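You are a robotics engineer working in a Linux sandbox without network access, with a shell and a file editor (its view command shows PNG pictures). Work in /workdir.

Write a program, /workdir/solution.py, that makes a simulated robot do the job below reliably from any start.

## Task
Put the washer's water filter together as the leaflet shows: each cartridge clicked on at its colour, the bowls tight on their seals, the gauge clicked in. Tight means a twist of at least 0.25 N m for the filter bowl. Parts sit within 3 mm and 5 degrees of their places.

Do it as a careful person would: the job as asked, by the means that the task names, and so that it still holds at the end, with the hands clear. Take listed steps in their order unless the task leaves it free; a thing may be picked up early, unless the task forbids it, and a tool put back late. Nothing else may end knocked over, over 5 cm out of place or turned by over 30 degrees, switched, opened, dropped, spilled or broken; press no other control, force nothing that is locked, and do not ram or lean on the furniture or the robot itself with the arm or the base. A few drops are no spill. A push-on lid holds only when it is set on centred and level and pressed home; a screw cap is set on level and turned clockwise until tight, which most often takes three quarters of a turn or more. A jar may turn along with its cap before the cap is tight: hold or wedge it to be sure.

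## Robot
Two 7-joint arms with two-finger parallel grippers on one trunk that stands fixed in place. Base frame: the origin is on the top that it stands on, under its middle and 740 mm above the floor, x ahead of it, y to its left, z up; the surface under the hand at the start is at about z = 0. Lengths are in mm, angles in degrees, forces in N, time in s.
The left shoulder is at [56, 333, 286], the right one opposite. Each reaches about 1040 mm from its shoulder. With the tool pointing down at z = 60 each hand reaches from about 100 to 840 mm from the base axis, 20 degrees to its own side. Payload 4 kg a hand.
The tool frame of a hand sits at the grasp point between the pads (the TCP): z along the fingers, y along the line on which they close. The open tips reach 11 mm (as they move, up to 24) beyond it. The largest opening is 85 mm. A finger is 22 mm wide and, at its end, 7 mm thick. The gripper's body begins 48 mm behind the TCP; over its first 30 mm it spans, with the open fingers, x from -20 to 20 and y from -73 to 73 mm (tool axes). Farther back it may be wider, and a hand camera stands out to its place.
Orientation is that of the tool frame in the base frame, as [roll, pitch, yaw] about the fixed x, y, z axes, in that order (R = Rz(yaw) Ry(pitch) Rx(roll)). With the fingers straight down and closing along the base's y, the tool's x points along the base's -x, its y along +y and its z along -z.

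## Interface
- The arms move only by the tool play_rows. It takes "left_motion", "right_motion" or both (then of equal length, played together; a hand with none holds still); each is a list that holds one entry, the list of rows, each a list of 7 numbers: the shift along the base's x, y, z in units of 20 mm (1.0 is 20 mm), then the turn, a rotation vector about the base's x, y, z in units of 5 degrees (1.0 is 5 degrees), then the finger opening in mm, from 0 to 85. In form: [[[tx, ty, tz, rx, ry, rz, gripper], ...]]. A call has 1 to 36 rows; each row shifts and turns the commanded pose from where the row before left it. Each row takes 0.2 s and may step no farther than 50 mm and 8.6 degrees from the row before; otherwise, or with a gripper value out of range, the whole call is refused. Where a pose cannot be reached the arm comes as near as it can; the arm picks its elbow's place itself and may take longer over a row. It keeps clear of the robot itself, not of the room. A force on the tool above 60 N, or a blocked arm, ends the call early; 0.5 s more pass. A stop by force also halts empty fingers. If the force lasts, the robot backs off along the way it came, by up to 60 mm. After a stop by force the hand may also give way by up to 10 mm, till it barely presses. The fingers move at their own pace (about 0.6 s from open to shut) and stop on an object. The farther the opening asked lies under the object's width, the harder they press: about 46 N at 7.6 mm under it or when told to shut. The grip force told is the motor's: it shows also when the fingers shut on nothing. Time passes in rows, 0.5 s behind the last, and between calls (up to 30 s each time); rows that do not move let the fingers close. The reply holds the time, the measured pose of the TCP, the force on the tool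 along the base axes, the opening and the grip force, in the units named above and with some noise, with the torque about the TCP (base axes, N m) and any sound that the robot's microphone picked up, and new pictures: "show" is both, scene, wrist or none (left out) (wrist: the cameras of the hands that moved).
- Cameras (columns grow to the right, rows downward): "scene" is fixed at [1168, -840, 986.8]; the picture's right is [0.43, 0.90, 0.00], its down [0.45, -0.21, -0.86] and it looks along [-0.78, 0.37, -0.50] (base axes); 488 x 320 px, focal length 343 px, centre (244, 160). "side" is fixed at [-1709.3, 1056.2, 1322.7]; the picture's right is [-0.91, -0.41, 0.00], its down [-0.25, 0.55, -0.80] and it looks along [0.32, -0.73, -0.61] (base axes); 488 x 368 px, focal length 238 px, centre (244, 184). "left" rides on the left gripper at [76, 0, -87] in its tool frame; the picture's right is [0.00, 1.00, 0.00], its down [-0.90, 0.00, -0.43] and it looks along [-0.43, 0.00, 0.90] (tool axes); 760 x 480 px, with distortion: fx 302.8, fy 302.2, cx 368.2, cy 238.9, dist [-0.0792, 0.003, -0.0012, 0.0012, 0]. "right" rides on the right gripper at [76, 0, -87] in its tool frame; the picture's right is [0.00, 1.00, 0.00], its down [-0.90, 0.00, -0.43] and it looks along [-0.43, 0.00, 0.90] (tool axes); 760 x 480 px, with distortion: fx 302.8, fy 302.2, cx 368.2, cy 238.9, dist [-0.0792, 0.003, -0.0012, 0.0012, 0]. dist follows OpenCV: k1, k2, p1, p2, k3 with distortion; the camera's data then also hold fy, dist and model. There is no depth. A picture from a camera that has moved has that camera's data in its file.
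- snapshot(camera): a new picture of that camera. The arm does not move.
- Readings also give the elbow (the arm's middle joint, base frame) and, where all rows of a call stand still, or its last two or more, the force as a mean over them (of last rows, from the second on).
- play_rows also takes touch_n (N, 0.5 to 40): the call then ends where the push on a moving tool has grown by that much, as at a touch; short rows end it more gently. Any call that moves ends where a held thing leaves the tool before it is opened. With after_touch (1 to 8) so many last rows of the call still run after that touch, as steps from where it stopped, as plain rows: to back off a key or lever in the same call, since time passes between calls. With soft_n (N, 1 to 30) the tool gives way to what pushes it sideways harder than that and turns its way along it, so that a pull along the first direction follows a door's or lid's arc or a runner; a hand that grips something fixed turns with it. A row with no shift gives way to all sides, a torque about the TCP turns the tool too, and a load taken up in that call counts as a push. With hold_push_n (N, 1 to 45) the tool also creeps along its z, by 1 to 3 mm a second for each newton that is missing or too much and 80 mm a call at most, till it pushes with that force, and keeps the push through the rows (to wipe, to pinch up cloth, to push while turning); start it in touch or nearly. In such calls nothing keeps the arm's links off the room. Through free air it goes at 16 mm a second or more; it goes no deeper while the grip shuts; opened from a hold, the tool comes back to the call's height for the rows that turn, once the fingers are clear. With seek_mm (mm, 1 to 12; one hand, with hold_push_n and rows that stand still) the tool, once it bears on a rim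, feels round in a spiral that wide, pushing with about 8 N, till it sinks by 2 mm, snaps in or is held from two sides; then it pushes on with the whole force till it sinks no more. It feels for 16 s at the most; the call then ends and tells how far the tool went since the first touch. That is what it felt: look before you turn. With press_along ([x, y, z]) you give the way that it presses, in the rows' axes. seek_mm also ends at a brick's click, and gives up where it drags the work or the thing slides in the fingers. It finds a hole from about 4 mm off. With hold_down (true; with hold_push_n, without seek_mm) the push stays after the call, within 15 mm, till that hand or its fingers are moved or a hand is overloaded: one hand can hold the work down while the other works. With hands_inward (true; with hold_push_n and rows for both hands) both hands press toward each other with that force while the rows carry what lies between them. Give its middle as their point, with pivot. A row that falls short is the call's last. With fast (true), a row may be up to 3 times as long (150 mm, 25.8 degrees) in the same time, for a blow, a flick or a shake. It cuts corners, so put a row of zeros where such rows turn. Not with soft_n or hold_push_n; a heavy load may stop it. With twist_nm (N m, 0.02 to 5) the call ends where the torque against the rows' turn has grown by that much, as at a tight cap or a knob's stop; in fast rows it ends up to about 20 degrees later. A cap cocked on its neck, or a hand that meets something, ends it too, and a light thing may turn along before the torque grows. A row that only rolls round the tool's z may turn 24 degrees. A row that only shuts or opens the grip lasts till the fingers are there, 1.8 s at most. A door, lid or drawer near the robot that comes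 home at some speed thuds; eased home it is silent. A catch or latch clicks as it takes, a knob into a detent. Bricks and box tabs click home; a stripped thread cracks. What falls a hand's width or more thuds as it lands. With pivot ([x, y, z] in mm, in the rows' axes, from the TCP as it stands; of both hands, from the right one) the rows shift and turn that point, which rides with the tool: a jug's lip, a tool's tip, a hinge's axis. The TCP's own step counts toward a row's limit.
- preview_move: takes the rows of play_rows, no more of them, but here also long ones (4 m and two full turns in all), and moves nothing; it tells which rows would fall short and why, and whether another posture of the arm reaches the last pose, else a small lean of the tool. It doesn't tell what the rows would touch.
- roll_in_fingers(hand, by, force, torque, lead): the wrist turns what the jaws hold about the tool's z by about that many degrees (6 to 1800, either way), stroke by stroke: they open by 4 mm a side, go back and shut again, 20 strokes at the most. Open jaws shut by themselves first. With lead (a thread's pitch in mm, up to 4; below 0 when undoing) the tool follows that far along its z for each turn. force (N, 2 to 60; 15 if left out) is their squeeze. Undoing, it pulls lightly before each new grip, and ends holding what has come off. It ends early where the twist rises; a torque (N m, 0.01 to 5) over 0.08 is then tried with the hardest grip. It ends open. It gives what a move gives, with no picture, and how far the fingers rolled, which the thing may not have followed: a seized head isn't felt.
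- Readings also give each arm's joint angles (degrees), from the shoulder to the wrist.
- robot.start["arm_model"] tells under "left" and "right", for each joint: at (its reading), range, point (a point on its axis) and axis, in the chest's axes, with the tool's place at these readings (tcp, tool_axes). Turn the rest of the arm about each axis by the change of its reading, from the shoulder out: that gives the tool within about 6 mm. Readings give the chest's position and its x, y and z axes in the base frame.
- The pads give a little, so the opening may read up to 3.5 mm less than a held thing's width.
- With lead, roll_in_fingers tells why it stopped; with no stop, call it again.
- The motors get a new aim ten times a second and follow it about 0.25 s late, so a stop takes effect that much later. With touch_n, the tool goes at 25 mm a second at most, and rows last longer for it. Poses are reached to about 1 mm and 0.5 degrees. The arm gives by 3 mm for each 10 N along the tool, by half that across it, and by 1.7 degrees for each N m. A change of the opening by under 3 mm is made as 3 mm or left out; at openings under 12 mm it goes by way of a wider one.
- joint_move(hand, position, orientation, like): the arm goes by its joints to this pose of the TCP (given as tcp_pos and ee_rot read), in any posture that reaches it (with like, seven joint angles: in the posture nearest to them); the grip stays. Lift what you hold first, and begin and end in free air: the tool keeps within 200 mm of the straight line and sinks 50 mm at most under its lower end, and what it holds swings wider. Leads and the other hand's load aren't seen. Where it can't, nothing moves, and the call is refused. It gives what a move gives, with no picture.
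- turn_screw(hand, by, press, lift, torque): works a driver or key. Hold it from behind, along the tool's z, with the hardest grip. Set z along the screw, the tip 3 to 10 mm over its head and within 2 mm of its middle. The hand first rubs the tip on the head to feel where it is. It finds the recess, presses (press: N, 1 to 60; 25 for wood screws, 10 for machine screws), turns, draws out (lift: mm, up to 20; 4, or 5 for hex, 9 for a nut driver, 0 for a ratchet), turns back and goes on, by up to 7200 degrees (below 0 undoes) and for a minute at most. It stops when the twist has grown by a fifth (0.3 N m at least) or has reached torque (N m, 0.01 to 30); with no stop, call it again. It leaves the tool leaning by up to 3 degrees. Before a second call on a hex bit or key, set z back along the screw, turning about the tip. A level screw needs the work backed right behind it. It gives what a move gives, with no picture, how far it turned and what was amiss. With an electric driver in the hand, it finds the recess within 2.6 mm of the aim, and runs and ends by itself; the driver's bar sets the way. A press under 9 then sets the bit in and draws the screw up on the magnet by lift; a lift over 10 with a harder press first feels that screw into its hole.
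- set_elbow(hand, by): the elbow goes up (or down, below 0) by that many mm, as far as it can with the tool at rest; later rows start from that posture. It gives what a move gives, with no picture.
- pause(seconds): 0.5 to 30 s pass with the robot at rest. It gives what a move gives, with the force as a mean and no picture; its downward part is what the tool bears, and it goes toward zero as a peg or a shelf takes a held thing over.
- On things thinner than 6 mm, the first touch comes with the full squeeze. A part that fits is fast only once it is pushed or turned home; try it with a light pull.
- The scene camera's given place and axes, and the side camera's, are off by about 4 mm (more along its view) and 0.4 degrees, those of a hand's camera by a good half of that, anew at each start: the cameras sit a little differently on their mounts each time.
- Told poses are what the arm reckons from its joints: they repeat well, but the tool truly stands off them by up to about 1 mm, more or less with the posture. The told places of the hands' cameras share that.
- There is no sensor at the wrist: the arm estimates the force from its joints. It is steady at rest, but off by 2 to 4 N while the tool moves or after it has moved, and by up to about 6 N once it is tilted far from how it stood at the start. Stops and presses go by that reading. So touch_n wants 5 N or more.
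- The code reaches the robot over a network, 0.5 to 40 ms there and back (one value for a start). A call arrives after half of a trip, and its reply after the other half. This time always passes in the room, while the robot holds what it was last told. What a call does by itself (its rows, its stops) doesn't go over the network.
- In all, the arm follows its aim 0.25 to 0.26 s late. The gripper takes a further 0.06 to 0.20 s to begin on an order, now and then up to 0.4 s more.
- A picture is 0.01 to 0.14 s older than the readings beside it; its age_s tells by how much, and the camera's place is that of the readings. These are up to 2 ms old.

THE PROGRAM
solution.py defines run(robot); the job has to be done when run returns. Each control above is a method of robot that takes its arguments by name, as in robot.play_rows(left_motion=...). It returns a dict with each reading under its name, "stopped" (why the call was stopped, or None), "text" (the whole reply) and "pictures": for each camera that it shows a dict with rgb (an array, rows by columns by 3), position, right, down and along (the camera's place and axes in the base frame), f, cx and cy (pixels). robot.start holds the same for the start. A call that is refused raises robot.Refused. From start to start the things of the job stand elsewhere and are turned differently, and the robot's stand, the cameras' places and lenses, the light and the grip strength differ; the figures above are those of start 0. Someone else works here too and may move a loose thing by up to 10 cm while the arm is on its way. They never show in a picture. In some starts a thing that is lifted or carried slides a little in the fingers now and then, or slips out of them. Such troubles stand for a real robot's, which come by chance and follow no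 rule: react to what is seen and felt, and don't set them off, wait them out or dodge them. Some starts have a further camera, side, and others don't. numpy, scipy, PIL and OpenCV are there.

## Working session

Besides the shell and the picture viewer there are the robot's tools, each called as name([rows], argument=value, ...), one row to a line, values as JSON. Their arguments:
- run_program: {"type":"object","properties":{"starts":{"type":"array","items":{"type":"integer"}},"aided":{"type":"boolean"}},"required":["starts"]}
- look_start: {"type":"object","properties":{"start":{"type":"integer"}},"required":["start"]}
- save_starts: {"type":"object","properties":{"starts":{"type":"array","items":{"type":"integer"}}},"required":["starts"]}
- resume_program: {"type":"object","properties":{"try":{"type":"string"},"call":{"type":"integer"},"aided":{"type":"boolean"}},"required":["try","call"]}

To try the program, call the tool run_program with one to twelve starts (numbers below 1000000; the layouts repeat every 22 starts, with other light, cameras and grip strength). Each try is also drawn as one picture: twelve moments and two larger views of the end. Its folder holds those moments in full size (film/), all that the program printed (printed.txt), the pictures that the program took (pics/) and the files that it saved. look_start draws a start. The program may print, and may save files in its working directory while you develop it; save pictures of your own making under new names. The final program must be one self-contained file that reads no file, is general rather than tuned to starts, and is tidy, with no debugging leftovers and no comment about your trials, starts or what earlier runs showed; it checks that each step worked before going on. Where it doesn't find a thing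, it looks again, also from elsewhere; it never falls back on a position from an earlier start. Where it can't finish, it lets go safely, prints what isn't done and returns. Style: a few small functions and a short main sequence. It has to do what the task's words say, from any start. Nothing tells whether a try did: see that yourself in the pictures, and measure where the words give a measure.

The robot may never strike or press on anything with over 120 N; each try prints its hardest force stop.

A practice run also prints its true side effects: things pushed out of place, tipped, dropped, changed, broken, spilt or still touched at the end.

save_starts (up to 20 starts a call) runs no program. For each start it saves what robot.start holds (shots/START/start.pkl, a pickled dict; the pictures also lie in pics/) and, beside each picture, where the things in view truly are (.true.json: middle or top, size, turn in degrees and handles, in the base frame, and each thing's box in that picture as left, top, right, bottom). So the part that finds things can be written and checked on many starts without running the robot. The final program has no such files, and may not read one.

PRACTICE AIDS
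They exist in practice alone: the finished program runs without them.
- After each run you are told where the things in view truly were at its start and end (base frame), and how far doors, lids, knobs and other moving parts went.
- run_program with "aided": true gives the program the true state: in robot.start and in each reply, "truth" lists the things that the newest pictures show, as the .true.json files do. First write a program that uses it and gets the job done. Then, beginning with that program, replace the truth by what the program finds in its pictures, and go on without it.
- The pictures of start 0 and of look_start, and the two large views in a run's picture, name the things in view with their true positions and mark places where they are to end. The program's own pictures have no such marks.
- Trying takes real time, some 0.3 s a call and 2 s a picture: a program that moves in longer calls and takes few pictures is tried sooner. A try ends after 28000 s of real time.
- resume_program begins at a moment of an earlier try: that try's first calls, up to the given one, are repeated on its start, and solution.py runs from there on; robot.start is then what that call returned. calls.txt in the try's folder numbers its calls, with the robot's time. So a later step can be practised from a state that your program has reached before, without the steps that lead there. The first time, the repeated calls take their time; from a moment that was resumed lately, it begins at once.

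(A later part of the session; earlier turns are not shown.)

```bash
cd /workdir && cat src/d_search.py src/e_arm.py
```

```text
# ---------------------------------------------------------------- finding things

CELL = 4
CORNER, CELLS = np.array([20.0, -760, 0]), (170, 356, 32)
CUES = ("red", "yellow", "wood", "dark", "white", "blue", "tint", "edges")


def ramp(value, low, high):
    return np.clip((value - low) / (high - low), 0, 1)


def table_tone(views):
    """The table's colour in one camera's pictures; all other colours are judged against it."""
    spots = lattice(range(100, 450, 10), range(-500, 450, 10), [0])
    tones = np.vstack([view.look_up(view.tones, spots)[view.look_up(view.clear, spots) == 1] for view in views])
    return np.median(tones - tones[:, 1:2], 0) + np.median(tones[:, 1])


def cue_maps(view, table):
    tones = view.tones - table
    light = tones[..., 1]
    warm, cool = tones[..., 0] - light, tones[..., 2] - light
    colour = np.hypot(warm - 0.05, cool)
    bright = cv2.morphologyEx(tones[..., 0] - 2 * np.maximum(colour - 0.1, 0), cv2.MORPH_TOPHAT, np.ones((71, 71)))
    tint = cv2.morphologyEx(tones[..., 0], cv2.MORPH_BLACKHAT, np.ones((101, 101)))
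    slope = np.hypot(*np.gradient(light))
    return np.dstack([ramp(tones @ RED, 0.15, 0.45), ramp(tones @ YELLOW, 0.45, 0.75), ramp(warm - cool, 0.2, 0.4),
                      ramp(-light - 1.5 * colour, 0.3, 0.65),
                      ramp(bright, 0.05, 0.3) * ramp(colour, 0.25, 0.12) * ramp(light, -0.1, 0.2),
                      ramp(tones @ BLUE, 0.2, 0.5), ramp(tint, 0.1, 0.3), cv2.blur(ramp(slope, 0.015, 0.05), (3, 3))])


def cell_points():
    return np.float32(CORNER + CELL * np.moveaxis(np.indices(CELLS, np.float32), 0, -1))


def cue_volumes(views):
    """For each cue and each cell of the room above the table: in what share of the pictures it shows there."""
    points, total = cell_points(), np.zeros(CELLS + (len(CUES) + 1,), np.float32)
    for view in views:
        table = table_tone([other for other in views if other.mount is view.mount])
        maps = np.float32(np.dstack([cue_maps(view, table), np.ones_like(view.clear)]) * view.clear[..., None])
        total += view.look_up(maps, points)
    return {cue: total[..., i] / np.maximum(total[..., -1], 3) for i, cue in enumerate(CUES)}


def tube(radius, heights, count=8):
    return np.vstack([radius * spokes(count) + height * UP for height in heights])


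def lying(step):
    return frame(heading(np.arange(0, 360, step)), UP)


def patterns(kind):
    """How a thing shows in the volumes: its stances, their heights and (cue, weight, points) terms."""
    upright = np.eye(3)[None]
    if kind == "head":
        body = np.vstack([lattice((-116, -42, 42, 116), (-28, -12, 12, 27), [36]), NECKS + [0, -28, 36]])
        rest = np.vstack([lattice((-128, 128), (-40, 25), [36]), lattice(range(-100, 101, 40), (-58, 46), [36]),
                          NECKS + LABEL + 14 * X, NECKS + LABEL - 14 * X])
        return [(turn(UP, np.arange(0, 360, 3)), (0, 0), [("blue", 1, body), ("blue", -1, rest),
                                                          ("wood", 0.2, PORT + tube(7, [22], 4))])]
    if kind == "leaflet":
        page, beside = (lattice((6, 30, 60, 90), ys, [0]) @ PAGE.T for ys in ((-190, -150, 150, 190), (-260, -230, 230, 260)))
        return [(turn(UP, np.arange(-36, 37, 2)), (0, 0),
                 [("edges", 1, outline(kind, UP)[::2, :3]), ("edges", -0.5, lattice([-12], range(-200, 201, 50), [0])),
                  ("edges", 0.5, page), ("edges", -1, beside)])]
    if kind == "ring":
        tilted = frame(UP + np.vstack([[0, 0, 0], 0.35 * spokes(6), 0.9 * spokes(8)]), Y)
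        return [(tilted, (0, 60), [("red", 1, tube(25.5, [0], 16)), ("red", -0.5, tube(14, [0])), ("red", -0.5, tube(36, [0]))])]
    if kind == "gauge":
        leaning = frame(UP + 1.3 * spokes(12), UP)
        dial = [("white", 1, tube(10, [15])), ("white", -1, tube(26, [15], 12))]
        stem = [("yellow", 1, tube(2, (-12, -6, 0), 3)), ("yellow", -1, tube(14, (-10, 9))), ("tint", 0.3, tube(13, [9]))]
        return [(np.vstack([upright, leaning]), (12, 60), dial), (upright * [1, -1, -1], (16, 28), stem),
                *((stances, (16, 56), stem) for stances in np.split(lying(15), 8))]
    cue, (radius, half) = {"sediment": "white", "carbon": "dark", "resin": "yellow", "bowl": "tint"}[kind], SIZES[kind]
    along = np.linspace(7 - half, half - 7, 5)
    flanks = np.vstack([lattice((-radius - 9, radius + 9), [0], along), lattice((-8, 8), [0], (-half - 11, half + 11))])
    body = [(cue, 1, lattice((7 - radius, radius - 7), [0], along)), (cue, -1, flanks)]
    standing = (upright, (half, half + 50), [(cue, 1, tube(radius - 7, along[::2], 4)), (cue, -1, tube(radius + 10, along[::2], 6))])
    if kind != "bowl":
        return [standing, (lying(12)[:15], (radius, radius + 50), body)]
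    collar = [("blue", 1, tube(26, [-38], 12)), ("blue", -0.5, tube(24, (-58, -18), 6))]
    return [standing] + [(lying(12), (24, 76), collar + [(cue, share * weight, points) for _, weight, points in body])
                         for share in (0.3, 1.5)]


def match_pattern(volumes, stances, heights, terms):
    """For each place on the table: the best score of the pattern, and its stance and height."""
    pad = int(max(norm(points).max() for _, _, points in terms) / CELL) + 2
    padded = {cue: np.pad(np.moveaxis(volumes[cue], 2, 0), pad, "edge") for cue, _, _ in terms}
    low, high = np.array(heights) // CELL

    def mean(volume, points):
        cells = np.int32(np.round(points / CELL)) + pad
        return sum(volume[z + low:z + high + 1, x:x + CELLS[0], y:y + CELLS[1]] for x, y, z in cells) / len(cells)

    best, chosen, level = np.zeros((3,) + CELLS[:2])
    for index, stance in enumerate(stances):
        score = sum(weight * mean(padded[cue], points @ stance.T) for cue, weight, points in terms)
        better = score.max(0) > best
        best[better], chosen[better], level[better] = score[:, better].max(0), index, score[:, better].argmax(0) + low
    return best, np.int32(chosen), level


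def candidates(kind, volumes, taken):
    """The likeliest poses of a thing outside of the taken solids; match holds the pattern's score."""
    found, count = [], 3 + (45 if kind in SIZES else 3) // len(patterns(kind))
    for stances, heights, terms in patterns(kind):
        best, chosen, level = match_pattern(volumes, stances, heights, terms)
        peaks = np.argwhere((best == ndimage.maximum_filter(best, 7)) & (best > 0.12))
        things = [Thing(kind, CORNER + CELL * np.array([x, y, level[x, y]]), stances[chosen[x, y]], best[x, y]) for x, y in peaks]
        things = [thing for thing in things if all(solid.distance(thing.centre) > 0 for solid in taken)]
        found += sorted(things, key=lambda thing: -thing.match)[:count]
    return found


def refine(thing, views, spread, tries, basis=np.eye(3)):
    """Fit again from nearby poses, as one fit may stop at the wrong edges."""
    rng = np.random.default_rng(0)
    for jolt in rng.normal(size=(tries, 6)) * spread * 0.6:
        other = fit(thing.moved(basis @ jolt[:3], basis @ jolt[3:]), views, spread, basis)
        thing = max(thing, other, key=lambda one: one.match)
    return thing


def search(kind, views, volumes, count=1, taken=(), spread=FREE):
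    """The best distinct finds of a kind, judged by their colours and their outline together."""
    def merit(score, thing):
        return thing.match + 0.2 * score + (min(thing.lowest + 4, 0) / 20 if kind in SIZES else 0)

    rough = [(guess.match, fit(guess, views, spread)) for guess in candidates(kind, volumes, taken)]
    rough = sorted(rough, key=lambda pair: -merit(*pair))[:3 * count + 1]
    fine, found = [(score, refine(thing, views, spread, 5)) for score, thing in rough], []
    for _, thing in sorted(fine, key=lambda pair: -merit(*pair)):
        if all(norm(thing.centre - other.centre) > 30 and norm(thing.foot - other.foot) > 25 for other in found):
            found.append(thing)
        if len(found) == count:
            break
    return found


def mean_tone(points, views):
    """The log RGB of a patch in each picture that shows all of it."""
    return np.array([view.look_up(view.tones, points).mean(0) for view in views if view.look_up(view.clear, points).min() == 1])


def label_order(head, views):
    """The kind of cartridge for each neck, by the colours of the labels: orange, white and black."""
    patches = [head.at(neck + LABEL + lattice(range(-24, 25, 4), (-4, 0, 4), [0])) for neck in NECKS]
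    tones = np.array([np.median(mean_tone(patch, views), 0) for patch in patches])
    orange = (tones @ YELLOW).argmax()
    white = np.where(np.arange(3) == orange, -np.inf, tones @ LIGHT).argmax()
    return ["resin" if i == orange else "sediment" if i == white else "carbon" for i in range(3)]


def hole_shade(cartridge, views):
    """How much darker the middle of the end that goes down is than its rim, or None where no picture tells."""
    shades = []
    for view in views:
        if angle_between(view.eye - cartridge.foot, -cartridge.axis) < 68:
            rim, middle = (mean_tone(cartridge.at(tube(radius, [-39], 12)), [view]) for radius in (11.5, 2.5))
            if len(rim) and len(middle):
                shades.append((rim - middle)[0] @ LIGHT)
    return np.median(shades) if shades else None


def table_sides(volumes):
    """Where the table ends on the right and on the left."""
    lines, ys = volumes["edges"][20:-20, :, 0].mean(0), CORNER[1] + CELL * np.arange(CELLS[1])
    return [ys[(lines * (side * ys > 420)).argmax()] for side in (-1, 1)]


def laundry(volumes, taken):
    """The heap of blue cloth on the table, as the widest drum that fits into it."""
    spots = cell_points()[:, :, 5]
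    cloth = (volumes["blue"][:, :, 5] > 0.4) & (clearance(spots[..., None, :] + 40 * UP, 0, taken) > 10)
    room = CELL * ndimage.distance_transform_edt(np.pad(ndimage.binary_closing(cloth, iterations=2), 1))[1:-1, 1:-1]
    widest = np.unravel_index(room.argmax(), room.shape)
    return [Cylinder(spots[widest] * [1, 1, 0], UP, room.max(), 90)] if room.max() > 55 else []


def clearings(volumes, taken):
    """Spots on the table with nothing but bare table around them."""
    busy = (volumes["edges"][:, :, 0] > 0.45) | (volumes["wood"][:, :, 2] > 0.4) | (volumes["blue"][:, :, 2] > 0.4)
    room, spots = CELL * ndimage.distance_transform_edt(~busy)[::8, ::8], cell_points()[::8, ::8, 0]
    return np.float64(spots[(room > 48) & (clearance(spots[..., None, :] + 99 * UP, 0, taken) > 70) & (spots[..., 0] < 560)])


# ---------------------------------------------------------------- the robot's body

CAMERA_AT = np.array([76.0, 0, -87])
MAST = [Cylinder(np.array([0.0, 0, 50]), UP, 62, 60), Box(np.array([-30.0, 0, 90]), np.eye(3), (90, 35, 30)),
        Rod(np.array([-30.0, 0, 100]), np.array([-115.0, 0, 900]), 30)]
DRYING_RACK = Box(np.array([720.0, 340, 900]), np.eye(3), (490, 120, 240))
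ROOM = np.array([[-260, -780, -100], [760, 780, 900]])


def tip_reach(opening):
    """How far the fingertips stand out beyond the TCP; they swing on an arc."""
    return np.sqrt(57.15 ** 2 - (opening / 2 - 5.2) ** 2) - 32.8


def finger_balls(opening):
    """Balls (x, y, z, radius in the tool frame) that fill the two fingers."""
    balls = [(x, 4, 4, 4) for x in (-7, 0, 7)]
    balls += [(x, out, depth, radius) for x in (-5, 5) for out, depth, radius in
              ((6, 11, 6), (7, 19, 7), (7, 28, 7), (9, 37, 9), (21, 47, 12), (8, 52, 12))]
    return np.array([(x, side * (opening / 2 + out), tip_reach(opening) - depth, radius)
                     for side in (-1, 1) for x, out, depth, radius in balls])


def body_balls(opening):
    """Balls that fill the gripper's linkage, its housing and its camera, with a margin."""
    balls = [(0, side * y, z, radius) for side in (-1, 1) for y, z, radius in
             ((34 + opening / 3, -50, 19), (52, -72, 21), (50, -90, 22), (22, -70, 23))]
    balls += [(x, y, -61, 13) for x in (-9, 9) for y in (-11, 11)]
    balls += [(0, 0, -102, 44), (0, 0, -140, 50), (-40, 0, -94, 22), (-40, 0, -114, 22),
              (50, 0, -106, 18), (78, -12, -94, 24), (78, 12, -94, 24), (62, -25, -155, 27), (62, 25, -155, 27)]
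    return np.array(balls, float)


def hand_balls(opening):
    return np.vstack([finger_balls(opening), body_balls(opening)])


def mask_balls(opening):
    """Balls that cover what the hand hides of its own camera's picture."""
    linkage = [(x, side * y, z, radius) for x in (-8, 8) for side in (-1, 1) for y, z, radius in
               ((25 + opening * 0.45, -45, 11), (42 + opening / 5, -58, 12), (54, -72, 14), (10 + opening / 3, -52, 12))]
    palm = [(x, y, z, 13) for x, z in ((8, -58), (20, -74)) for y in (-24, -8, 8, 24)]
    return np.vstack([finger_balls(opening) + [0, 0, 0, 2], linkage, palm])


def euler_zyz(turns, sign):
    middle = sign * np.arccos(np.clip(turns[..., 2, 2], -1, 1))
    first = np.arctan2(sign * turns[..., 1, 2], sign * turns[..., 0, 2])
    last = np.arctan2(sign * turns[..., 2, 1], -sign * turns[..., 2, 0])
    return np.degrees(np.stack([first, middle, last], -1))


class Chain:
    """Kinematics of one arm. Every method takes arrays of postures or poses."""

    def __init__(self, start, side):
        model, chest = start["arm_model"][side], np.array(start["chest axes"])
        self.at, self.limits = np.array(model["at"]), np.array(model["range"])
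        self.points = np.array(model["point"]) @ chest + start["chest position"]
        self.axes = unit(np.array(model["axis"]) @ chest)
        self.tcp, self.tool = read_pose(start, side)
        points, axes, tcp, tool = self.forward(np.zeros(7))
        self.base = frame(UP, axes[1])
        self.signs = np.sign([axes[j] @ self.base[:, 1 if j % 2 else 2] for j in range(7)])
        self.shoulder = np.r_[points[0, :2], points[1, 2]]
        self.upper, self.fore, self.hand = np.diff([points[1, 2], points[3, 2], points[5, 2], tcp[2]])
        self.flange = self.base.T @ tool
        self.column = Rod(self.shoulder * [1, 1, 0], self.shoulder, 48)

    def forward(self, joints):
        """Joint points, joint axes, TCP and tool frame."""
        total, shift, points, axes = np.eye(3), np.zeros(joints.shape[:-1] + (3,)), [], []
        for j in range(7):
            points.append(total @ self.points[j] + shift)
            total = total @ turn(self.axes[j], joints[..., j] - self.at[j])
            axes.append(total @ self.axes[j])
            shift = points[-1] - total @ self.points[j]
        return np.stack(points, -2), np.stack(axes, -2), total @ self.tcp + shift, total @ self.tool

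    def follow(self, joints, place, tool):
        """The least change of posture that reaches a pose, and how far it still falls short."""
        for step in range(5):
            points, axes, tcp, now = self.forward(joints)
            error = np.concatenate([(place - tcp) / 300, np.radians(rotvec(tool @ flipped(now)))], -1)
            if step == 4:
                return joints, 300 * norm(error)
            rates = np.concatenate([np.cross(axes, tcp[..., None, :] - points) / 300, axes], -1)
            pull = np.linalg.solve(flipped(rates) @ rates + 1e-4 * np.eye(6), error[..., None])
            joints = joints + np.clip(np.degrees(rates @ pull)[..., 0], -20, 20)

    def postures(self, places, tools, swivels=range(-80, 81, 20)):
        """Elbow-up postures that face the poses, as (index of the pose, joint angles)."""
        reach = (places - self.hand * tools[:, :, 2] - self.shoulder) @ self.base
        bend = (dot(reach, reach) - self.upper ** 2 - self.fore ** 2) / (2 * self.upper * self.fore)
        index = np.flatnonzero(np.abs(bend) < 0.99)
        bend, line = np.degrees(np.arccos(bend[index])), unit(reach[index])
        inner = self.upper * UP + self.fore * turn(Y, bend) @ UP
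        level = unit(np.cross(UP, line))
        found = []
        for swivel, lean in product(np.radians(swivels), (1, -1)):
            hinge = np.cos(swivel) * level + np.sin(swivel) * np.cross(line, level)
            upper = frame(line, hinge) @ flipped(frame(inner, Y))
            rest = flipped(self.base @ upper @ turn(Y, bend)) @ tools[index] @ self.flange.T
            found.append(np.c_[euler_zyz(upper, lean), bend, euler_zyz(rest, 1)] * self.signs)
        index, joints = np.tile(index, len(found)), np.vstack(found)
        keep = (self.slack(joints) > 0) & (np.abs(joints[:, 2]) < 110) & (joints[:, 1] > -25)
        return index[keep], joints[keep]

    def slack(self, joints):
        """Degrees left to the nearest joint limit; the stretched elbow counts as one."""
        room = np.minimum(joints - self.limits[:, 0], self.limits[:, 1] - joints)
        return np.minimum(room.min(-1), np.abs(joints[..., 3]) - 12)

    def rods(self, joints):
        points, _, tcp, tool = self.forward(joints)
        camera = tcp + tool @ CAMERA_AT
        return [self.column, Rod(points[1], points[3], 62),
                Rod(points[3], points[5], 58), Rod(points[5], tcp, 60), Rod(points[6], camera, 40)]

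    def balls(self, joints, on_tool):
        """Centres and radii of balls that fill the links, followed by those that ride on the tool."""
        points, _, tcp, tool = self.forward(joints)
        path = np.concatenate([points[..., [1, 3, 5], :], (tcp - 170 * tool[..., 2])[..., None, :]], -2)
        shares = np.linspace(0.2, 1, 5)[:, None]
        links = [path[..., [j], :] + shares * (path[..., [j + 1], :] - path[..., [j], :]) for j in range(3)]
        centres = np.concatenate(links + [tcp[..., None, :] + on_tool[:, :3] @ flipped(tool)], -2)
        return centres, np.r_[np.repeat([62, 56, 50], 5), on_tool[:, 3]]

    def freedom(self, centres, radii):
        """Least gap that these balls keep to the arm's own column and upper arm, and to the bounds of the room."""
        own = (self.column.distance(centres) - radii)[..., 6:].min(-1)
        upper = (norm(centres[..., 13:, None, :] - centres[..., None, :4, :]).min(-1) - radii[13:] - 50).min(-1)
        walls = (np.minimum(centres - ROOM[0], ROOM[1] - centres).min(-1) - radii).min(-1)
        return np.minimum(np.minimum(own, upper), walls)

    def clearance(self, joints, solids, on_tool):
        centres, radii = self.balls(joints, on_tool)
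        return np.minimum(clearance(centres, radii, solids), self.freedom(centres, radii))


def read_pose(reply, side):
    turned = Rotation.from_euler("xyz", reply[side + "_ee_rot"], degrees=True)
    return np.array(reply[side + "_tcp_pos"], float), turned.as_matrix()
```

```bash
cd /workdir && cat src/f_motion.py src/g_plan.py
```

```text
# ---------------------------------------------------------------- moving an arm

JOINT_WEIGHTS = np.array([1, 1.3, 1, 1, 0.6, 0.7, 0.3])
DOWN = np.diag([-1.0, 1.0, -1.0])


class Router:
    """Finds a way by the joints between two postures that keeps clear of the solids, with the tool within bounds."""

    def __init__(self, limb, ends, solids, balls, bounds, rng):
        self.limb, self.ends, self.solids, self.balls, self.rng = limb, np.array(ends), solids, balls, rng
        self.gaps, self.slack = limb.clearance(self.ends, solids, balls) - 3, min(limb.slack(self.ends).min(), 5)
        places = limb.forward(self.ends)[2]
        self.bounds = span(np.minimum(bounds[0], places.min(0) - 40), np.maximum(bounds[1], places.max(0) + 40))

    def allowed(self, joints):
        """Which postures are free. Near its ends a way may be as narrow as they are."""
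        away = norm((joints[:, None] - self.ends) * JOINT_WEIGHTS)
        wanted = np.minimum((self.gaps + np.maximum(away - 12, 0) / 2).min(-1), 20)
        free = (self.limb.slack(joints) >= self.slack) & (self.bounds.distance(self.limb.forward(joints)[2]) < 0)
        return free & (self.limb.clearance(joints, self.solids, self.balls) > wanted)

    def is_free(self, first, last):
        return self.allowed(np.linspace(first, last, int(np.abs(last - first).max() / 3) + 2)).all()

    def stations(self):
        """The two ends, followed by free postures between them and by free ones that point the tool down."""
        places = self.bounds.centre + self.rng.uniform(-1, 1, (300, 3)) * self.bounds.half
        upright = self.limb.postures(places, np.tile(DOWN, (300, 1, 1)))[1]
        upright[:, 6] = self.ends[:, 6].mean()
        shares = np.clip(self.rng.uniform(-0.4, 1.4, (500, 1)), 0, 1)
        scatter = self.rng.normal(size=(500, 7)) * self.rng.uniform(3, 25, (500, 1))
        joints = np.vstack([upright, self.ends[0] + shares * (self.ends[1] - self.ends[0]) + scatter])
        return np.vstack([self.ends, joints[self.allowed(joints)]])

    def shortest(self, stations):
        """The shortest chain of stations; only the links that come into question are checked."""
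        lengths, checked = cdist(stations * JOINT_WEIGHTS, stations * JOINT_WEIGHTS) ** 1.5, set()
        near = lengths.argsort(1).argsort(1) < 16
        lengths *= near | near.T
        while True:
            onward, path = dijkstra(lengths, indices=1, return_predecessors=True)[1], [0]
            if onward[0] < 0:
                raise Setback("no free way for the arm")
            while path[-1] != 1:
                path.append(onward[path[-1]])
            links = set(zip(path, path[1:]))
            blocked = [(i, j) for i, j in links - checked if not self.is_free(stations[i], stations[j])]
            if not blocked:
                return list(stations[path])
            checked |= links
            for i, j in blocked:
                lengths[i, j] = lengths[j, i] = 0

    def route(self):
        if self.is_free(*self.ends):
            return [self.ends[1]]
        rest = self.shortest(self.stations())
        route = [rest.pop(0)]
        while rest:
            skip = next((i for i in range(len(rest) - 1, 0, -1) if self.is_free(route[-1], rest[i])), 0)
            route, rest = route + [rest[skip]], rest[skip + 1:]
        return route[1:]


class Arm:
    """One arm with its gripper and its camera. held is the part in the fingers, in the tool's frame."""

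    def __init__(self, robot, side):
        self.robot, self.side, self.chain = robot, side, Chain(robot.start, side)
        self.mount, self.opening, self.held, self.parked = np.zeros(6), 85, None, False
        self.read(robot.start)
        self.free_height = self.place[2]

    def read(self, reply):
        self.place, self.tool = read_pose(reply, self.side)
        self.joints, self.width, self.force, self.torque = (
            np.array(reply[f"{self.side}_{name}"]) for name in ("joint angles", "width", "contact_force", "ft_torque"))
        self.stopped, self.text = reply.get("stopped"), reply.get("text", "")

    def call(self, control, **arguments):
        try:
            self.read(control(**arguments))
        except self.robot.Refused as refusal:
            raise Setback(f"refused: {refusal}") from None
        if self.held and (self.width < 2 or "left the tool" in (self.stopped or "")):
            kind, self.held = self.held.kind, None
            raise Setback(f"the {kind} slipped out of the fingers")

    @property
    def part(self):
        """The held part in the base frame."""
        return replace(self.held, centre=self.place + self.tool @ self.held.centre, axes=self.tool @ self.held.axes)

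    def hold(self, part):
        self.held = replace(part, centre=(part.centre - self.place) @ self.tool, axes=self.tool.T @ part.axes)

    def balls(self):
        return np.vstack([hand_balls(self.width)] + ([self.held.balls()] if self.held else []))

    def foreign(self, solids):
        return [solid for solid in solids if solid is not self.chain.column]

    def view(self):
        picture, balls = self.robot.snapshot(camera=self.side)["pictures"][self.side], mask_balls(self.width)
        return View(picture, self.mount, np.c_[self.place + balls[:, :3] @ self.tool.T, balls[:, 3]])

    def play(self, shift, swing, count, **options):
        """Shift and turn the tool in so many equal rows."""
        row = [float(value) for value in (*shift / count / 20, *swing / count / 5, self.opening)]
        self.call(self.robot.play_rows, **{self.side + "_motion": [[row] * count]}, **options)

    def stay(self, count=2, **options):
        self.play(np.zeros(3), np.zeros(3), count, **options)

    def roll(self, angle, step, **options):
        """Turn the upright tool about its own axis."""
        self.play(np.zeros(3), angle * UP, int(abs(angle) / step) + 1, **options)

    def grip(self, opening):
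        self.opening = opening
        self.stay()

    def let_go(self, opening):
        self.held = None
        self.grip(min(opening, 85))

    def move(self, place, tool=None, step=25, **options):
        """Go straight to a pose."""
        shift, swing = place - self.place, np.zeros(3) if tool is None else rotvec(tool @ self.tool.T)
        self.play(shift, swing, int(np.clip(np.ceil(max(norm(shift) / step, norm(swing) / 8)), 1, 36)), **options)

    def settle(self, place, tool=None, within=0.7):
        """Go straight to a pose through free air and take out what the arm misses it by."""
        for _ in range(3):
            self.move(place, tool, **({"touch_n": 12} if place[2] < self.place[2] - 8 else {}))
            if self.stopped:
                raise Setback(self.stopped)
            if norm(place - self.place) < within:
                return
        if norm(place - self.place) > within + 3:
            raise Setback("the arm does not reach its aim")

    def lower(self, place, tool=None, touch=7):
        """Go down to a place till something is touched; gives how far above it the tool ends."""
        for _ in range(2):
            self.move(place, tool, step=5, touch_n=touch)
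            if not self.stopped or self.place[2] - place[2] < 10:
                break
        return self.place[2] - place[2]

    def rise(self):
        """Go straight back up to where the last travel ended."""
        if self.place[2] < self.free_height - 5:
            self.settle(np.r_[self.place[:2], self.free_height], within=6)

    def travel(self, goal, solids, bounds, rng):
        """Go by the joints to a posture. After a refusal the hops are shorter and the bounds wider."""
        balls = self.balls()
        for attempt in range(4):
            router = Router(self.chain, [self.joints, goal], solids, balls, bounds + 60 * attempt * np.array([[-1], [1]]), rng)
            try:
                for joints in router.route():
                    for share in np.arange(np.abs(joints - self.joints)[:6].max() // (45 / (1 + attempt)) + 1, 0, -1):
                        self.swing_to(self.joints + (joints - self.joints) / share)
                return
            except Setback:
                if attempt == 3 or self.stopped or len(balls) != len(self.balls()):
                    raise

    def swing_to(self, joints):
        place, tool = self.chain.forward(joints)[2:]
        self.call(self.robot.joint_move, hand=self.side, position=place.tolist(), like=joints.tolist(),
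                  orientation=Rotation.from_matrix(tool).as_euler("xyz", degrees=True).tolist())
        self.free_height = self.place[2]
        if self.stopped or np.abs(self.joints - joints).max() > 30:
            raise Setback(self.stopped or "the arm took another posture")


# ---------------------------------------------------------------- choosing grasps and postures

SPINS = turn(UP, np.arange(0, 360, 15))
RISE = 110
WRIST_BALLS = body_balls(85)[12:]


@dataclass
class Grasps:
    """Poses of the tool in a part's frame, how undesirable each is, and the opening with which it comes."""
    places: np.ndarray
    tools: np.ndarray
    costs: np.ndarray
    openings: np.ndarray

    def around(self, thing):
        """Every grasp at every spin about the thing's axis, in the base frame."""
        axes = frame(thing.axis, UP if abs(thing.axis[2]) < 0.9 else Y) @ SPINS
        return thing.centre + apply(axes, self.places[:, None]), axes @ self.tools[:, None]


@dataclass(eq=False)
class Way:
    """A pose of an arm's tool, and the posture from which the tool comes straight down to it."""
    cost: float
    arm: Arm
    place: np.ndarray
    tool: np.ndarray
    opening: float
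    hover: np.ndarray


def grasps_of(kind):
    """Rings are taken by their wall and the other parts across their axis, leaning by some angle from it."""
    radius, half = SIZES[kind]
    if kind == "ring":
        rows = [(25.5 * X, tip_reach(6) - 2.3, frame(turn(Y, lean) @ -UP, side * X), lean, 16)
                for lean, side in product((0, 8, 15, 22, 30), (1, -1))]
    else:
        rows = []
        for lean, side, height, depth, spare in product((0, 15, 30, 45, 55, 65, 80, 130), (1, -1),
                                                        [8.5] if kind == "gauge" else (8, 22), (0, 7, 14, 19), (14, 7)):
            cost = lean / 10 + 8 * (side < 0 and lean > 20) + (14 - spare) + depth / 2 * (kind != "gauge" or lean > 20)
            behind = (half - height) * abs(np.cos(np.radians(lean))) - depth
            if (depth < 15 or lean < 20) and behind < min(26, 42 - radius * np.sin(np.radians(lean))):
                rows.append(((height if lean < 90 or kind == "gauge" else -height) * UP, depth,
                             frame(turn(Y, -lean) @ -UP, side * Y), cost, 2 * radius + spare))
        if kind in CARTRIDGES:
            rows += [(0 * UP, 3, frame(X, side * UP), 10, 85) for side in (1, -1)]
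    points, depths, tools, costs, openings = map(np.array, zip(*rows))
    return Grasps(points - depths[:, None] * tools[:, :, 2], tools, costs, openings)


def held_grasp(arm, opening):
    tool = arm.held.axes.T
    return Grasps(-(tool @ arm.held.centre)[None], tool[None], np.zeros(1), np.array([opening]))


def lowest_point(places, tools, balls):
    return places[..., 2] + (tools[..., 2, :] @ balls[:, :3].T - balls[:, 3]).min(-1)


def crowding(places, tools, balls, solids, floor, rise):
    """How near the hand comes to the solids on its way down to the poses; infinite where it would meet one."""
    costs = np.where(lowest_point(places, tools, balls) > floor, 0.0, np.inf)
    for lifts in ([0], [lift for lift in (0, 8, 17, 28, 42, 60, 85, 110) if lift <= rise]):
        free = np.isfinite(costs)
        centres = places[free][:, None] + balls[:, :3] @ flipped(tools[free])
        centres, costs[free] = np.float32(centres[:, None] + np.multiply.outer(lifts, UP)[:, None]), 0
        for solid in solids:
            near = solid.distance(centres[:, 0]).min(-1) < rise + 70 if len(lifts) > 1 else slice(None)
            gaps = np.full(len(centres), 99.0)
            gaps[near] = (solid.distance(centres[near]) - balls[:, 3]).min((1, 2))
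            costs[free] += np.where(gaps > 0, 40 * np.exp(-np.abs(gaps) / 5), np.inf)
    return costs


def strain(arm, joints, solids):
    """How near a posture is to the joints' limits, and its links to the solids."""
    centres, radii = arm.chain.balls(joints, WRIST_BALLS)
    slack, gap = arm.chain.slack(joints), np.minimum(arm.chain.freedom(centres, radii),
                                                     clearance(centres[..., :15, :], radii[:15], solids))
    return np.where((slack > 4) & (gap > 0), 25 * np.exp(-np.abs(slack) / 8) + 30 * np.exp(-np.abs(gap) / 15), np.inf)


def cheapest_of_each(groups, costs, count):
    order = np.lexsort((costs, groups))
    rank = np.arange(len(order)) - np.searchsorted(groups[order], groups[order])
    return order[(rank < count) & np.isfinite(costs[order])]


def find_ways(arms, places, tools, openings, solids, floor=2, rise=RISE):
    """For each arm and each row of poses, the cheapest way to one pose of that row."""
    costs = np.zeros(places.shape[:2])
    for opening in set(openings):
        rows = np.equal(openings, opening)
        costs[rows] = crowding(places[rows], tools[rows], hand_balls(opening), solids, floor, rise)
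    rows = np.nonzero(np.isfinite(costs))[0]
    places, tools, costs, ways = *(values[np.isfinite(costs)] for values in (places, tools, costs)), {}
    for arm in arms:
        others = arm.foreign(solids)
        index, joints = arm.chain.postures(places, tools)
        total = costs[index] + angle_between(tools[index, :, 2], -UP) / 12 + norm((joints - arm.joints) * JOINT_WEIGHTS) / 25
        keep = cheapest_of_each(rows[index], total + 25 * np.exp(-arm.chain.slack(joints) / 8), 60)
        index, total, joints = index[keep], total[keep] + strain(arm, joints[keep], others), joints[keep]
        keep = cheapest_of_each(rows[index], total, 8)
        index, (hover, miss) = index[keep], arm.chain.follow(joints[keep], places[index[keep]] + rise * UP, tools[index[keep]])
        total = np.where(miss < 1, total[keep] + strain(arm, hover, others) / 2, np.inf)
        for i in cheapest_of_each(rows[index], total, 1):
            row = rows[index[i]]
            ways[arm.side, row] = Way(total[i], arm, places[index[i]], tools[index[i]], openings[row], hover[i])
    return ways


def cheapest(ways, purpose):
    ways = list(ways)
    if not ways:
        raise Setback(f"no arm can {purpose}")
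    return min(ways, key=lambda way: way.cost)
```

```bash
cd /workdir && cat src/h_scene.py src/i_steps.py exp/dev.py exp/ringoff.py tmp/ring.py tmp/ph.sh
```

```text
# ---------------------------------------------------------------- the scene

UNSURVEYED = [span((0, -700, -30), (600, 700, 130)), span((530, -700, 0), (730, 700, 270))]
LOW_THINGS = span((60, -700, -30), (700, 700, 85))
OUTLOOKS = {"left": [(300, 400, 0), (290, 230, 0), (250, 50, 0), (330, 50, 180), (350, 230, 180), (350, 400, 180)],
            "right": [(290, -480, 0), (280, -300, 0), (250, -110, 0), (330, -110, 180), (350, -300, 180), (350, -480, 180)]}
LEAST_MATCH = {"head": 0.5, "leaflet": 0.4, "ring": 0.5, "bowl": 0.5, "gauge": 0.62, **dict.fromkeys(CARTRIDGES, 0.6)}
SEAT_HEIGHT = {"ring": 38, "bowl": 85, "gauge": 29.5, **dict.fromkeys(CARTRIDGES, 75)}


@dataclass(eq=False)
class Step:
    kind: str
    spot: np.ndarray
    placed: bool = False
    clicked: bool = False
    done: bool = False

    def seat(self, head, above=0):
        return Thing(self.kind, head.at(self.spot) + (SEAT_HEIGHT[self.kind] + above) * UP, head.axes)


class Scene:
    """What is known of the table, and the two arms that move about over it."""

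    def __init__(self, robot):
        self.arms = [Arm(robot, side) for side in OUTLOOKS]
        self.rng, self.surveys = np.random.default_rng(0), 0
        self.head, self.views, self.loose, self.phases = None, [], [], []
        self.table_sides, self.standing, self.cloth = (-800, 460), UNSURVEYED, []

    def room(self):
        return MAST + [DRYING_RACK] + ironing_solids(self.table_sides[1]) + [arm.chain.column for arm in self.arms]

    def solids(self, without=None, give=0):
        """Everything that is in the way. Loose parts and cloth may be brushed by so many mm."""
        fitted = [step.seat(self.head, 0 if step.done else 4).solid() for phase in self.phases for step in phase
                  if step.placed and step is not without]
        loose = [part.solid(give) for part in self.loose if part is not without]
        cloth = [replace(heap, radius=heap.radius - 4 * give) for heap in self.cloth]
        return self.room() + self.standing + (head_solids(self.head) if self.head else []) + fitted + loose + cloth

    def open_steps(self):
        return next(filter(None, ([step for step in phase if not step.done] for phase in self.phases)), [])

    def other(self, arm):
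        return self.arms[arm is self.arms[0]]

    def travel(self, arm, goal):
        """A held part is carried low and over the table."""
        other, (right, left) = self.other(arm), self.table_sides
        bounds = [(120, right + 100, 0), (500, left - 100, 300)] if arm.held else [(50, -700, 0), (560, 640, 430)]
        arm.parked = False
        arm.travel(goal, arm.foreign(self.solids()) + [LOW_THINGS] + other.chain.rods(other.joints), np.array(bounds), self.rng)

    def park(self, arm, rods=()):
        """Take an arm to its own side, away from the rods and the other arm, with its elbow low if the rack is there."""
        other, outward = self.other(arm), np.sign(arm.chain.shoulder[1])
        spots = lattice((-40, 120, 280, 400, 480), outward * np.array([400, 480, 560, 630]), (220, 290, 380))
        joints = arm.chain.postures(np.repeat(spots, 4, 0), np.tile(SPINS[::6] @ DOWN, (len(spots), 1, 1)))[1]
        room = arm.chain.clearance(joints, arm.foreign(self.solids()), body_balls(85))
        gap = clearance(*arm.chain.balls(joints, WRIST_BALLS), [*rods, *other.chain.rods(other.joints)])
        ducked = arm.chain.forward(joints)[0][:, 3, 2] < DRYING_RACK.centre[2] - DRYING_RACK.half[2] - 85
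        costs = 100 * np.exp(-gap / 40) + 200 * np.exp(-room / 12) + 25 * np.exp(-arm.chain.slack(joints) / 8)
        costs += norm((joints - arm.joints) * JOINT_WEIGHTS) / 25 - 12 * ducked * (outward > 0)
        self.travel(arm, joints[costs.argmin()])
        arm.parked = True

    def go(self, way):
        """Bring the way's arm to where it hovers, with the other arm out of its way."""
        other, rods = self.other(way.arm), way.arm.chain.rods(way.hover)
        if not other.parked or clearance(*other.chain.balls(other.joints, WRIST_BALLS), rods) < 60:
            self.park(other, rods)
        if way.opening != way.arm.opening and not way.arm.held:
            way.arm.grip(way.opening)
        self.travel(way.arm, way.hover)
        return way.arm

    def uncovered(self, head, views, held=None):
        """The pictures without the parts that hide the head."""
        covers = [step.seat(head, 4) for phase in self.phases[1:] for step in phase if step.placed]
        balls = [ball for thing in covers + ([held] if held and held.kind != "ring" else []) for ball in thing.balls()]
        return [view.without(balls) for view in views]

    def find_head(self, views, volumes):
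        heads = search("head", views, volumes, spread=FLAT)
        if not self.phases:
            return [calibrate(head, views, [arm.mount for arm in self.arms]) for head in heads]
        heads = [(head, self.uncovered(head, views)) for head in heads + [self.head]]
        heads = [refine(fit(head, bare, FLAT), bare, FLAT, 3) for head, bare in heads]
        return [max(heads, key=lambda head: head.match)]

    def measure_head(self, views, held=None):
        """Follow the head, which is loose and may have shifted."""
        views = self.uncovered(self.head, views, held)
        head = fit(self.head, views, (3, 3, 1e-3, 1e-3, 1e-3, 1), reaches=(4, 3, 2, 2, 1.5))
        if head.match > 0.55:
            self.head = head
        elif head.match < 0.3 and sum(len(trace(head, view, 2)[0]) for view in views) > 70:
            raise Setback("the head is not where it was")

    def look_round(self):
        """Pictures of the whole table; every further round takes them from other places."""
        self.standing, self.loose, self.views = UNSURVEYED, [], []
        for arm in self.arms:
            for x, y, yaw in OUTLOOKS[arm.side] + self.rng.uniform(-1, 1, (6, 3)) * [45, 60, 30] * (self.surveys > 0):
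                places, tools = np.array([[[x, y, 250], [x + 40, y, 280]]]), np.array([[turn(UP, yaw) @ DOWN] * 2])
                for way in find_ways([arm], places, tools, [85], self.solids(), rise=0).values():
                    self.views.append(self.go(way).view())
        self.surveys += 1

    def survey(self):
        self.look_round()
        self.read_table(self.views)

    def read_table(self, views):
        volumes = cue_volumes(views)
        head = found(self.find_head(views, volumes), "head")[0]
        if not self.phases:
            volumes = cue_volumes(views)
            self.phases = [[Step(kind, neck) for kind, neck in zip(kinds, NECKS)]
                           for kinds in (["ring"] * 3, label_order(head, views), ["bowl"] * 3)] + [[Step("gauge", PORT)]]
        leaflets = search("leaflet", views, volumes, spread=(8, 40, 1e-3, 1e-3, 1e-3, 3))
        self.head, self.table_sides = head, table_sides(volumes)
        self.standing = leaflet_solids(found(leaflets, "leaflet")[0])
        beyond = [span((-900, self.table_sides[1], -99), (900, 2000, 900)), span((-900, -2000, -99), (900, self.table_sides[0], 900))]
        self.cloth = laundry(volumes, self.standing + [head.box((0, 0, 0), (150, 70, 99))])
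        self.clearings = clearings(volumes, beyond)
        self.find_parts(views, volumes, beyond)

    def find_parts(self, views, volumes, beyond):
        """Look for all parts that are still wanted. One that is on its seat already counts as placed."""
        steps = [step for phase in self.phases for step in phase]
        for kind in dict.fromkeys(step.kind for step in steps if not step.placed):
            wanted = [step for step in steps if step.kind == kind and not step.placed]
            taken = [step.seat(self.head).solid(-15) for step in steps if step.kind == kind and step.placed]
            taken += self.room() + self.standing + self.cloth + beyond + head_solids(self.head) * (kind != "ring")
            for part in search(kind, views, volumes, len(wanted), taken):
                seats = [step for step in wanted if step in self.open_steps() and stands_on(part, step.seat(self.head))]
                if part.match > LEAST_MATCH[kind] and seats:
                    seats[0].placed = True
                elif part.match > LEAST_MATCH[kind]:
                    self.loose.append(levelled(part))


def found(things, name):
    things = [thing for thing in things if thing.match > LEAST_MATCH[thing.kind]]
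    if not things:
        raise Setback(f"the {name} was not found")
    return things


def stands_on(part, seat):
    if part.kind == "ring":
        return norm(part.centre - seat.centre) < 22
    return norm(part.centre - seat.centre) < 13 and abs(part.axis[2]) > 0.98


def levelled(part):
    """A part that nearly lies or stands on its support does so exactly; a ring has no wrong way up."""
    part = part.reversed() if part.kind == "ring" and part.axis[2] < 0 else part
    for axis in (UP, -UP, unit(part.axis * [1, 1, 0])):
        if angle_between(part.axis, axis) < (6 if axis[2] else 3.5) and axis.any():
            return replace(part, axes=frame(axis, part.axes[:, 1]))
    return part


# ---------------------------------------------------------------- what to take next, and how

ENTRY = {"ring": NECK_TOP + 1.5, "bowl": NECK_TOP + 4, "gauge": PORT_TOP + 4, **dict.fromkeys(CARTRIDGES, SPIGOT_TOP + 4)}
SINK = {"ring": -12, "bowl": 8, "gauge": 14, **dict.fromkeys(CARTRIDGES, 24)}
PUSH = {"bowl": 10, "gauge": 20, **dict.fromkeys(CARTRIDGES, 25)}


def in_sight(point, eyes, solids):
    rays = point + np.linspace(15, 150, 10)[:, None] * unit(eyes - point)[..., None, :]
    return clearance(rays, 0, solids) > 12


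def hole_vote(scene, cartridge, views):
    """Above zero where the pictures show that the cartridge's foot is its open end, below where its top is."""
    vote = 0
    for sign, way in ((1, cartridge), (-1, cartridge.reversed())):
        shade = hole_shade(way, [view for view in views if in_sight(way.foot, view.eye, scene.solids(cartridge))])
        vote += 0 if shade is None else sign * (shade - 0.15)
    return vote


def look_at_ends(scene, cartridge):
    ways, sight = [], frame(np.array([-0.15, 0, 1]), Y)
    for end in (cartridge, cartridge.reversed()):
        sides = unit(np.vstack([UP + slant * spokes(24) for slant in (0.5, 0.9, 1.3)]))
        sides = sides[(angle_between(sides, -end.axis) < 58) & in_sight(end.foot, end.foot + sides, scene.solids(cartridge))]
        if len(sides):
            tools = frame(-sides, Y)[:, None] @ SPINS[::2] @ sight.T
            places = end.foot + 190 * sides[:, None] - tools @ CAMERA_AT
            ways += find_ways(scene.arms, places, tools, [85] * len(sides), scene.solids(), floor=105, rise=0).values()
    return scene.go(cheapest(ways, "look at the cartridge's ends")).view() if ways else None


def find_holes(scene):
    """Turn each loose cartridge's frame so that its open end is its foot."""
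    for part in scene.loose:
        if part.kind in CARTRIDGES and not part.directed:
            vote = hole_vote(scene, part, scene.views)
            if abs(vote) < 0.09 and (view := look_at_ends(scene, part)):
                vote += 2 * hole_vote(scene, part, [view])
            part.axes, part.directed = (part if vote > 0 else part.reversed()).axes, vote != 0


def picks(scene, part, pose, grasps):
    """Ways to take a part that lies in the given pose."""
    floor = pose.lowest - 5 if part.kind == "ring" else np.clip(pose.lowest, 0, 9) + 2.5
    return find_ways(scene.arms, *grasps.around(pose), grasps.openings, scene.solids(part, give=4), floor)


def entry_pose(scene, step):
    return step.seat(scene.head, ENTRY[step.kind] + SIZES[step.kind][1] - SEAT_HEIGHT[step.kind])


def mounts(scene, arms, step, grasps):
    """Ways to set a part on its seat."""
    places, tools = grasps.around(entry_pose(scene, step))
    return find_ways(arms, places - SINK[step.kind] * UP, tools, grasps.openings, scene.solids(give=4))


def put_downs(scene, arms, part, pose, grasps):
    return find_ways(arms, *grasps.around(pose), grasps.openings, scene.solids(part), -5 if part.kind == "ring" else 0)


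def resting_poses(scene, part):
    """Poses in which a part could be put down on bare table, the roomiest first."""
    radius, half = SIZES[part.kind]
    spots = scene.clearings
    room = np.min([solid.distance(spots + 20 * UP) for solid in scene.solids(part)], 0)
    merit = np.minimum(room, 110) - np.abs(spots[:, 0] - 350) / 5 - np.abs(spots[:, 1]) / 15 + scene.rng.normal(size=len(spots)) * 8
    for spot in spots[[i for i in np.argsort(-merit) if room[i] > 55][:8]]:
        yield Thing(part.kind, spot + half * UP, np.eye(3))
        if part.kind != "ring":
            yield from (Thing(part.kind, spot + radius * UP, axes) for axes in lying(90))


def cheapest_pair(scene, first, second, grasps):
    """The cost of the best grasp that serves at both places, and its way at the first; setbacks vary the choice."""
    doubt = 4 * (scene.surveys - 1)
    pairs = [(way.cost + second[key].cost + grasps.costs[key[1]] + doubt * scene.rng.random(), way)
             for key, way in first.items() if key in second]
    return min(pairs, key=lambda pair: pair[0], default=(np.inf, None))


def choose(scene):
    """The part to take next, the way to it, and its step, or else a pose from which it can be taken for that."""
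    choices = []
    for step in {step.kind: step for step in reversed(scene.open_steps())}.values():
        grasps = grasps_of(step.kind)
        onto = mounts(scene, scene.arms, step, grasps)
        for part in (part for part in scene.loose if part.kind == step.kind):
            ways = picks(scene, part, part, grasps)
            known = part.directed or part.kind not in CARTRIDGES
            choices.append((*cheapest_pair(scene, ways, onto if known else {}, grasps), part, step, ways, onto, grasps))
    if not choices:
        raise Setback(f"the {scene.open_steps()[0].kind} was not found")
    _, way, part, step, *_ = min(choices, key=lambda choice: choice[0])
    if way:
        return part, way, step
    for _, _, part, _, ways, onto, grasps in choices:
        for pose in resting_poses(scene, part) if ways else ():
            _, way = cheapest_pair(scene, ways, put_downs(scene, scene.arms, part, pose, grasps), grasps)
            if way and cheapest_pair(scene, picks(scene, part, pose, grasps), onto, grasps)[0] < 60:
                return part, way, pose
    raise Setback(f"no arm can take the {part.kind}")


import sys as _sys, time as _time
np.set_printoptions(precision=1, suppress=True, linewidth=220)
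_NAME = {'ring': 'seal ring', 'bowl': 'filter bowl', 'gauge': 'pressure gauge', 'head': 'filter head', 'leaflet': 'filter leaflet'}
_S = {'t': 0, 'truth': [], 'n': 0}
class _Spy:
    def __init__(s, r): s.r, s.start, s.Refused = r, r.start, r.Refused
    def _log(s, tag, side, f, k):
        _S['n'] += 1
        try: r = f(**k)
        except s.r.Refused as e:
            print(f"  #{_S['n']} {tag} {side} REFUSED {e}"); raise
        if r.get('truth'): _S['truth'] = r['truth']
        if tag == 'snap': print(f"  #{_S['n']} snap {side}"); return r
        _S['t'] = r['time_s']
        extra = [l[:150] for l in r['text'].split('\n') if not l.startswith(('left_', 'right_', 'chest', 'time_s', 'truth', 'stopped')) and 'joints allow' not in l and l.strip()]
        g = lambda n: r[side + '_' + n]
        print(f"  #{_S['n']} {tag} {side[0]} t{r['time_s']:.0f} p{g('tcp_pos')} F{g('contact_force')} Tz{g('ft_torque')[2]} w{g('width')}/{g('gripper_force')}",
              ('q%s dq%d' % (np.round(g('joint angles')).astype(int).tolist(), np.abs(np.subtract(g('joint angles'), k['like'])).max())) if 'like' in k else '',
              (r['stopped'] or '').split('hand):')[-1][:60], *extra)
        return r
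    def play_rows(s, **k):
        side = 'left' if 'left_motion' in k else 'right'; rows = k[side + '_motion'][0]; d = np.sum(rows, 0)
        return s._log(f"rows{np.round(d[:3] * 20, 1).tolist()}r{norm(d[3:6] * 5):.0f}o{rows[0][6]:.0f}" + ''.join(f" {a[:4]}{b}" for a, b in k.items() if 'motion' not in a and a != 'press_along'), side, s.r.play_rows, k)
    def joint_move(s, **k): return s._log('jm', k['hand'], s.r.joint_move, k)
    def snapshot(s, **k): return s._log('snap', k['camera'], s.r.snapshot, k)
def _err(t):
    c = t.at(np.array({'leaflet': [99.5, 0, 133], 'head': [0, -29.5, 30]}.get(t.kind, [0, 0, 0.])))
    ts = [u for u in _S['truth'] if u['name'] == _NAME.get(t.kind, t.kind + ' cartridge')]
    s = f"{t.kind} m{t.match:.2f} at{c} tilt{angle_between(t.axis, UP):.1f}"
    if ts:
        u = min(ts, key=lambda u: norm(c - u['centre'])); s += f" err{c - u['centre']} truetilt{u.get('tilt')}"
    return s
def _wrap(name, after=None):
    f = globals()[name]
    def g(*a, **k):
        if after is None: print(f"== {name} t{_S['t']:.0f}", *[x.kind for x in a if isinstance(x, (Thing, Step))], *[f"{x.arm.side} cost{x.cost:.0f} open{x.opening} tilt{angle_between(x.tool[:, 2], -UP):.0f} place{x.place}" for x in a if isinstance(x, Way)])
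        r = f(*a, **k)
        if after: after(r, *a)
        return r
    globals()[name] = g
for _n in ('pick_up', 'set_on', 'put_down', 'press_home', 'screw_tight', 'feel_top', 'nudge_ring', 'look_at_ends', 'clear_hands', 'withdraw'): _wrap(_n)
def _fit(r, *a):
    who = _sys._getframe(2).f_code.co_name
    if who in ('pick_up', 'measure_head', 'ring_is_seated'): print('   >', who, _err(r), 'moved', r.centre - a[0].centre)
_wrap('fit', _fit)
import pickle as _pk
_REC = []
def _pack(v): return dict(lens={k: x for k, x in v.lens.items() if k != 'rgb'}, png=cv2.imencode('.png', np.asarray(v.lens['rgb']))[1], mount=v.mount.copy(), clear=cv2.imencode('.png', np.uint8(v.clear))[1], side=id(v.mount))
def _save(**k):
    _REC.append(dict(k, n=_S['n'], truth=_S['truth'])); _pk.dump(_REC[-1], open('rec_%04d_%s.pkl' % (_S['n'], k['what']), 'wb'))
_mh = measure_held
def measure_held(arm, view):
    _save(what='held', view=_pack(view), place=arm.place, tool=arm.tool, held=vars(arm.held).copy(), width=arm.width)
    return _mh(arm, view)
_wrap('measure_held', lambda r, arm, v: print('   > held', _err(arm.part), 'in tool', arm.held.centre, np.round(arm.held.axis, 2).tolist()))
_wrap('twist_at_rest', lambda r, *a: print('   > twist %.2f' % r, [(u['centre'], u['yaw']) for u in _S['truth'] if u['name'] in ('filter bowl', 'filter head') and norm(np.subtract(u['centre'], a[0].place)) < 140]))
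_wrap('look_at_ring', lambda r, sc, st: print('   > ring', _err(r), 'off', r.centre - st.seat(sc.head).centre))
_wrap('hole_vote', lambda r, *a: print('   > vote', a[1].kind, '%.2f' % r))
_read = Scene.read_table
def _read_table(self, views):
    t0 = _time.time()
    if self.phases: _save(what='survey', views=[_pack(v) for v in views], head=vars(self.head).copy(), phases=[[vars(s).copy() for s in p] for p in self.phases])
    try: _read(self, views)
    finally: print('== survey %.0fs' % (_time.time() - t0), self.table_sides, *['\n   > ' + _err(t) for t in [self.head] * bool(self.head) + self.loose])
Scene.read_table = _read_table
_run = run
def run(robot):
    try: _run(_Spy(robot))
    finally: print('END t', _S['t'])
def _tb(f):
    def g(*a):
        try: return f(*a)
        except Setback: raise
        except Exception:
            import traceback; print('BUG', traceback.format_exc()); raise
    return g
fit_next_part, clear_hands, Scene.survey = _tb(fit_next_part), _tb(clear_hands), _tb(Scene.survey)
_OFF = [np.array([4.5, 0, 0]), np.array([0, 5., 0]), np.array([0, -8., 0])]
_lu = lined_up
def lined_up(scene, arm, step):
    place, tool = _lu(scene, arm, step)
    return place + _OFF[scene.phases[0].index(step)], tool
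_rt = Scene.read_table
def _rt2(s, v): _rt(s, v); s.phases = s.phases[:1]
Scene.read_table = _rt2
import sys,json,re; sys.path.insert(0,'tmp')
from rec import *
from S import *
from pic import pic
def load(run,call,mount):
    f=pic(run,call); j=json.load(open(f[:-4]+'.json')); j={k:(np.array(v) if isinstance(v,list) else v) for k,v in j.items()}; j['rgb']=cv2.imread(f)[:,:,::-1]
    A=np.array([j['right'],j['down'],j['along']]).T@np.array([[0,1,0],[-.9035,0,-.4286],[-.4286,0,.9035]]); tcp=j['position']-A@CAMERA_AT; b=mask_balls(14)
    return View(j,mount,np.c_[tcp+b[:,:3]@A.T,b[:,3]])
def test(run,calls,neck,hc,yaw):
    mount=next(held(run[5:]))['view']['mount']; V=[load(run,c,mount) for c in calls]
    ax=turn(UP,yaw+0.); head=Thing('head',np.r_[hc,0]+29.5*ax[:,1],ax); head=fit(head,V,FLAT); seat=Thing('ring',head.at(NECKS[neck])+38*UP,np.eye(3)); out=[]
    for r in (0,22.7,23.7):
        W=[v.behind([Cylinder(head.at(NECKS[neck]),UP,r,NECK_TOP)]) for v in V]; sp=np.array([4,4,6,10,10,1e-3])
        g=refine(fit(replace(seat,centre=seat.centre+4*UP),W,sp),W,sp,8); out.append(f'{g.centre-seat.centre} t{angle_between(g.axis,UP):.0f} m{g.match:.2f}')
    print(calls,'h%.2f'%head.match,*out); return overlay(V[0],[g],4,12)
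run='runs/020_start22'; L=open(run+'/printed.txt').read().split('\n'); pairs=[]; sn=[]
for l in L:
    if m:=re.match(r'\s+#(\d+) snap (\w+)',l): sn.append((int(m[1]),m[2]))
    if '> ring ring' in l and sn[-1][1]=='right' and sn[-2][1]=='right': pairs.append((sn[-2][0],sn[-1][0]))
ims=[test(run,p,0,(196.5,-91),-54.5) for p in pairs[::8]]
run='runs/019_start22'; L=open(run+'/printed.txt').read().split('\n'); k=0
for l in L:
    if m:=re.match(r'\s+#(\d+) snap',l): c=int(m[1])
    if l.startswith('RING'): ims.append(test(run,[c],k,(197,-90),-55)); k+=1
sheet(ims[-5:])
#!/bin/sh
# phases of a run
for r in "$@"; do echo "#### $r"; grep -hE '^(== (pick|put|look|survey|press|screw)|Setback|Not done|The filter|END|Traceback|BUG|[A-Za-z]*Error)|REFUSED|heard' runs/$r/printed.txt | cut -c1-150; done
```

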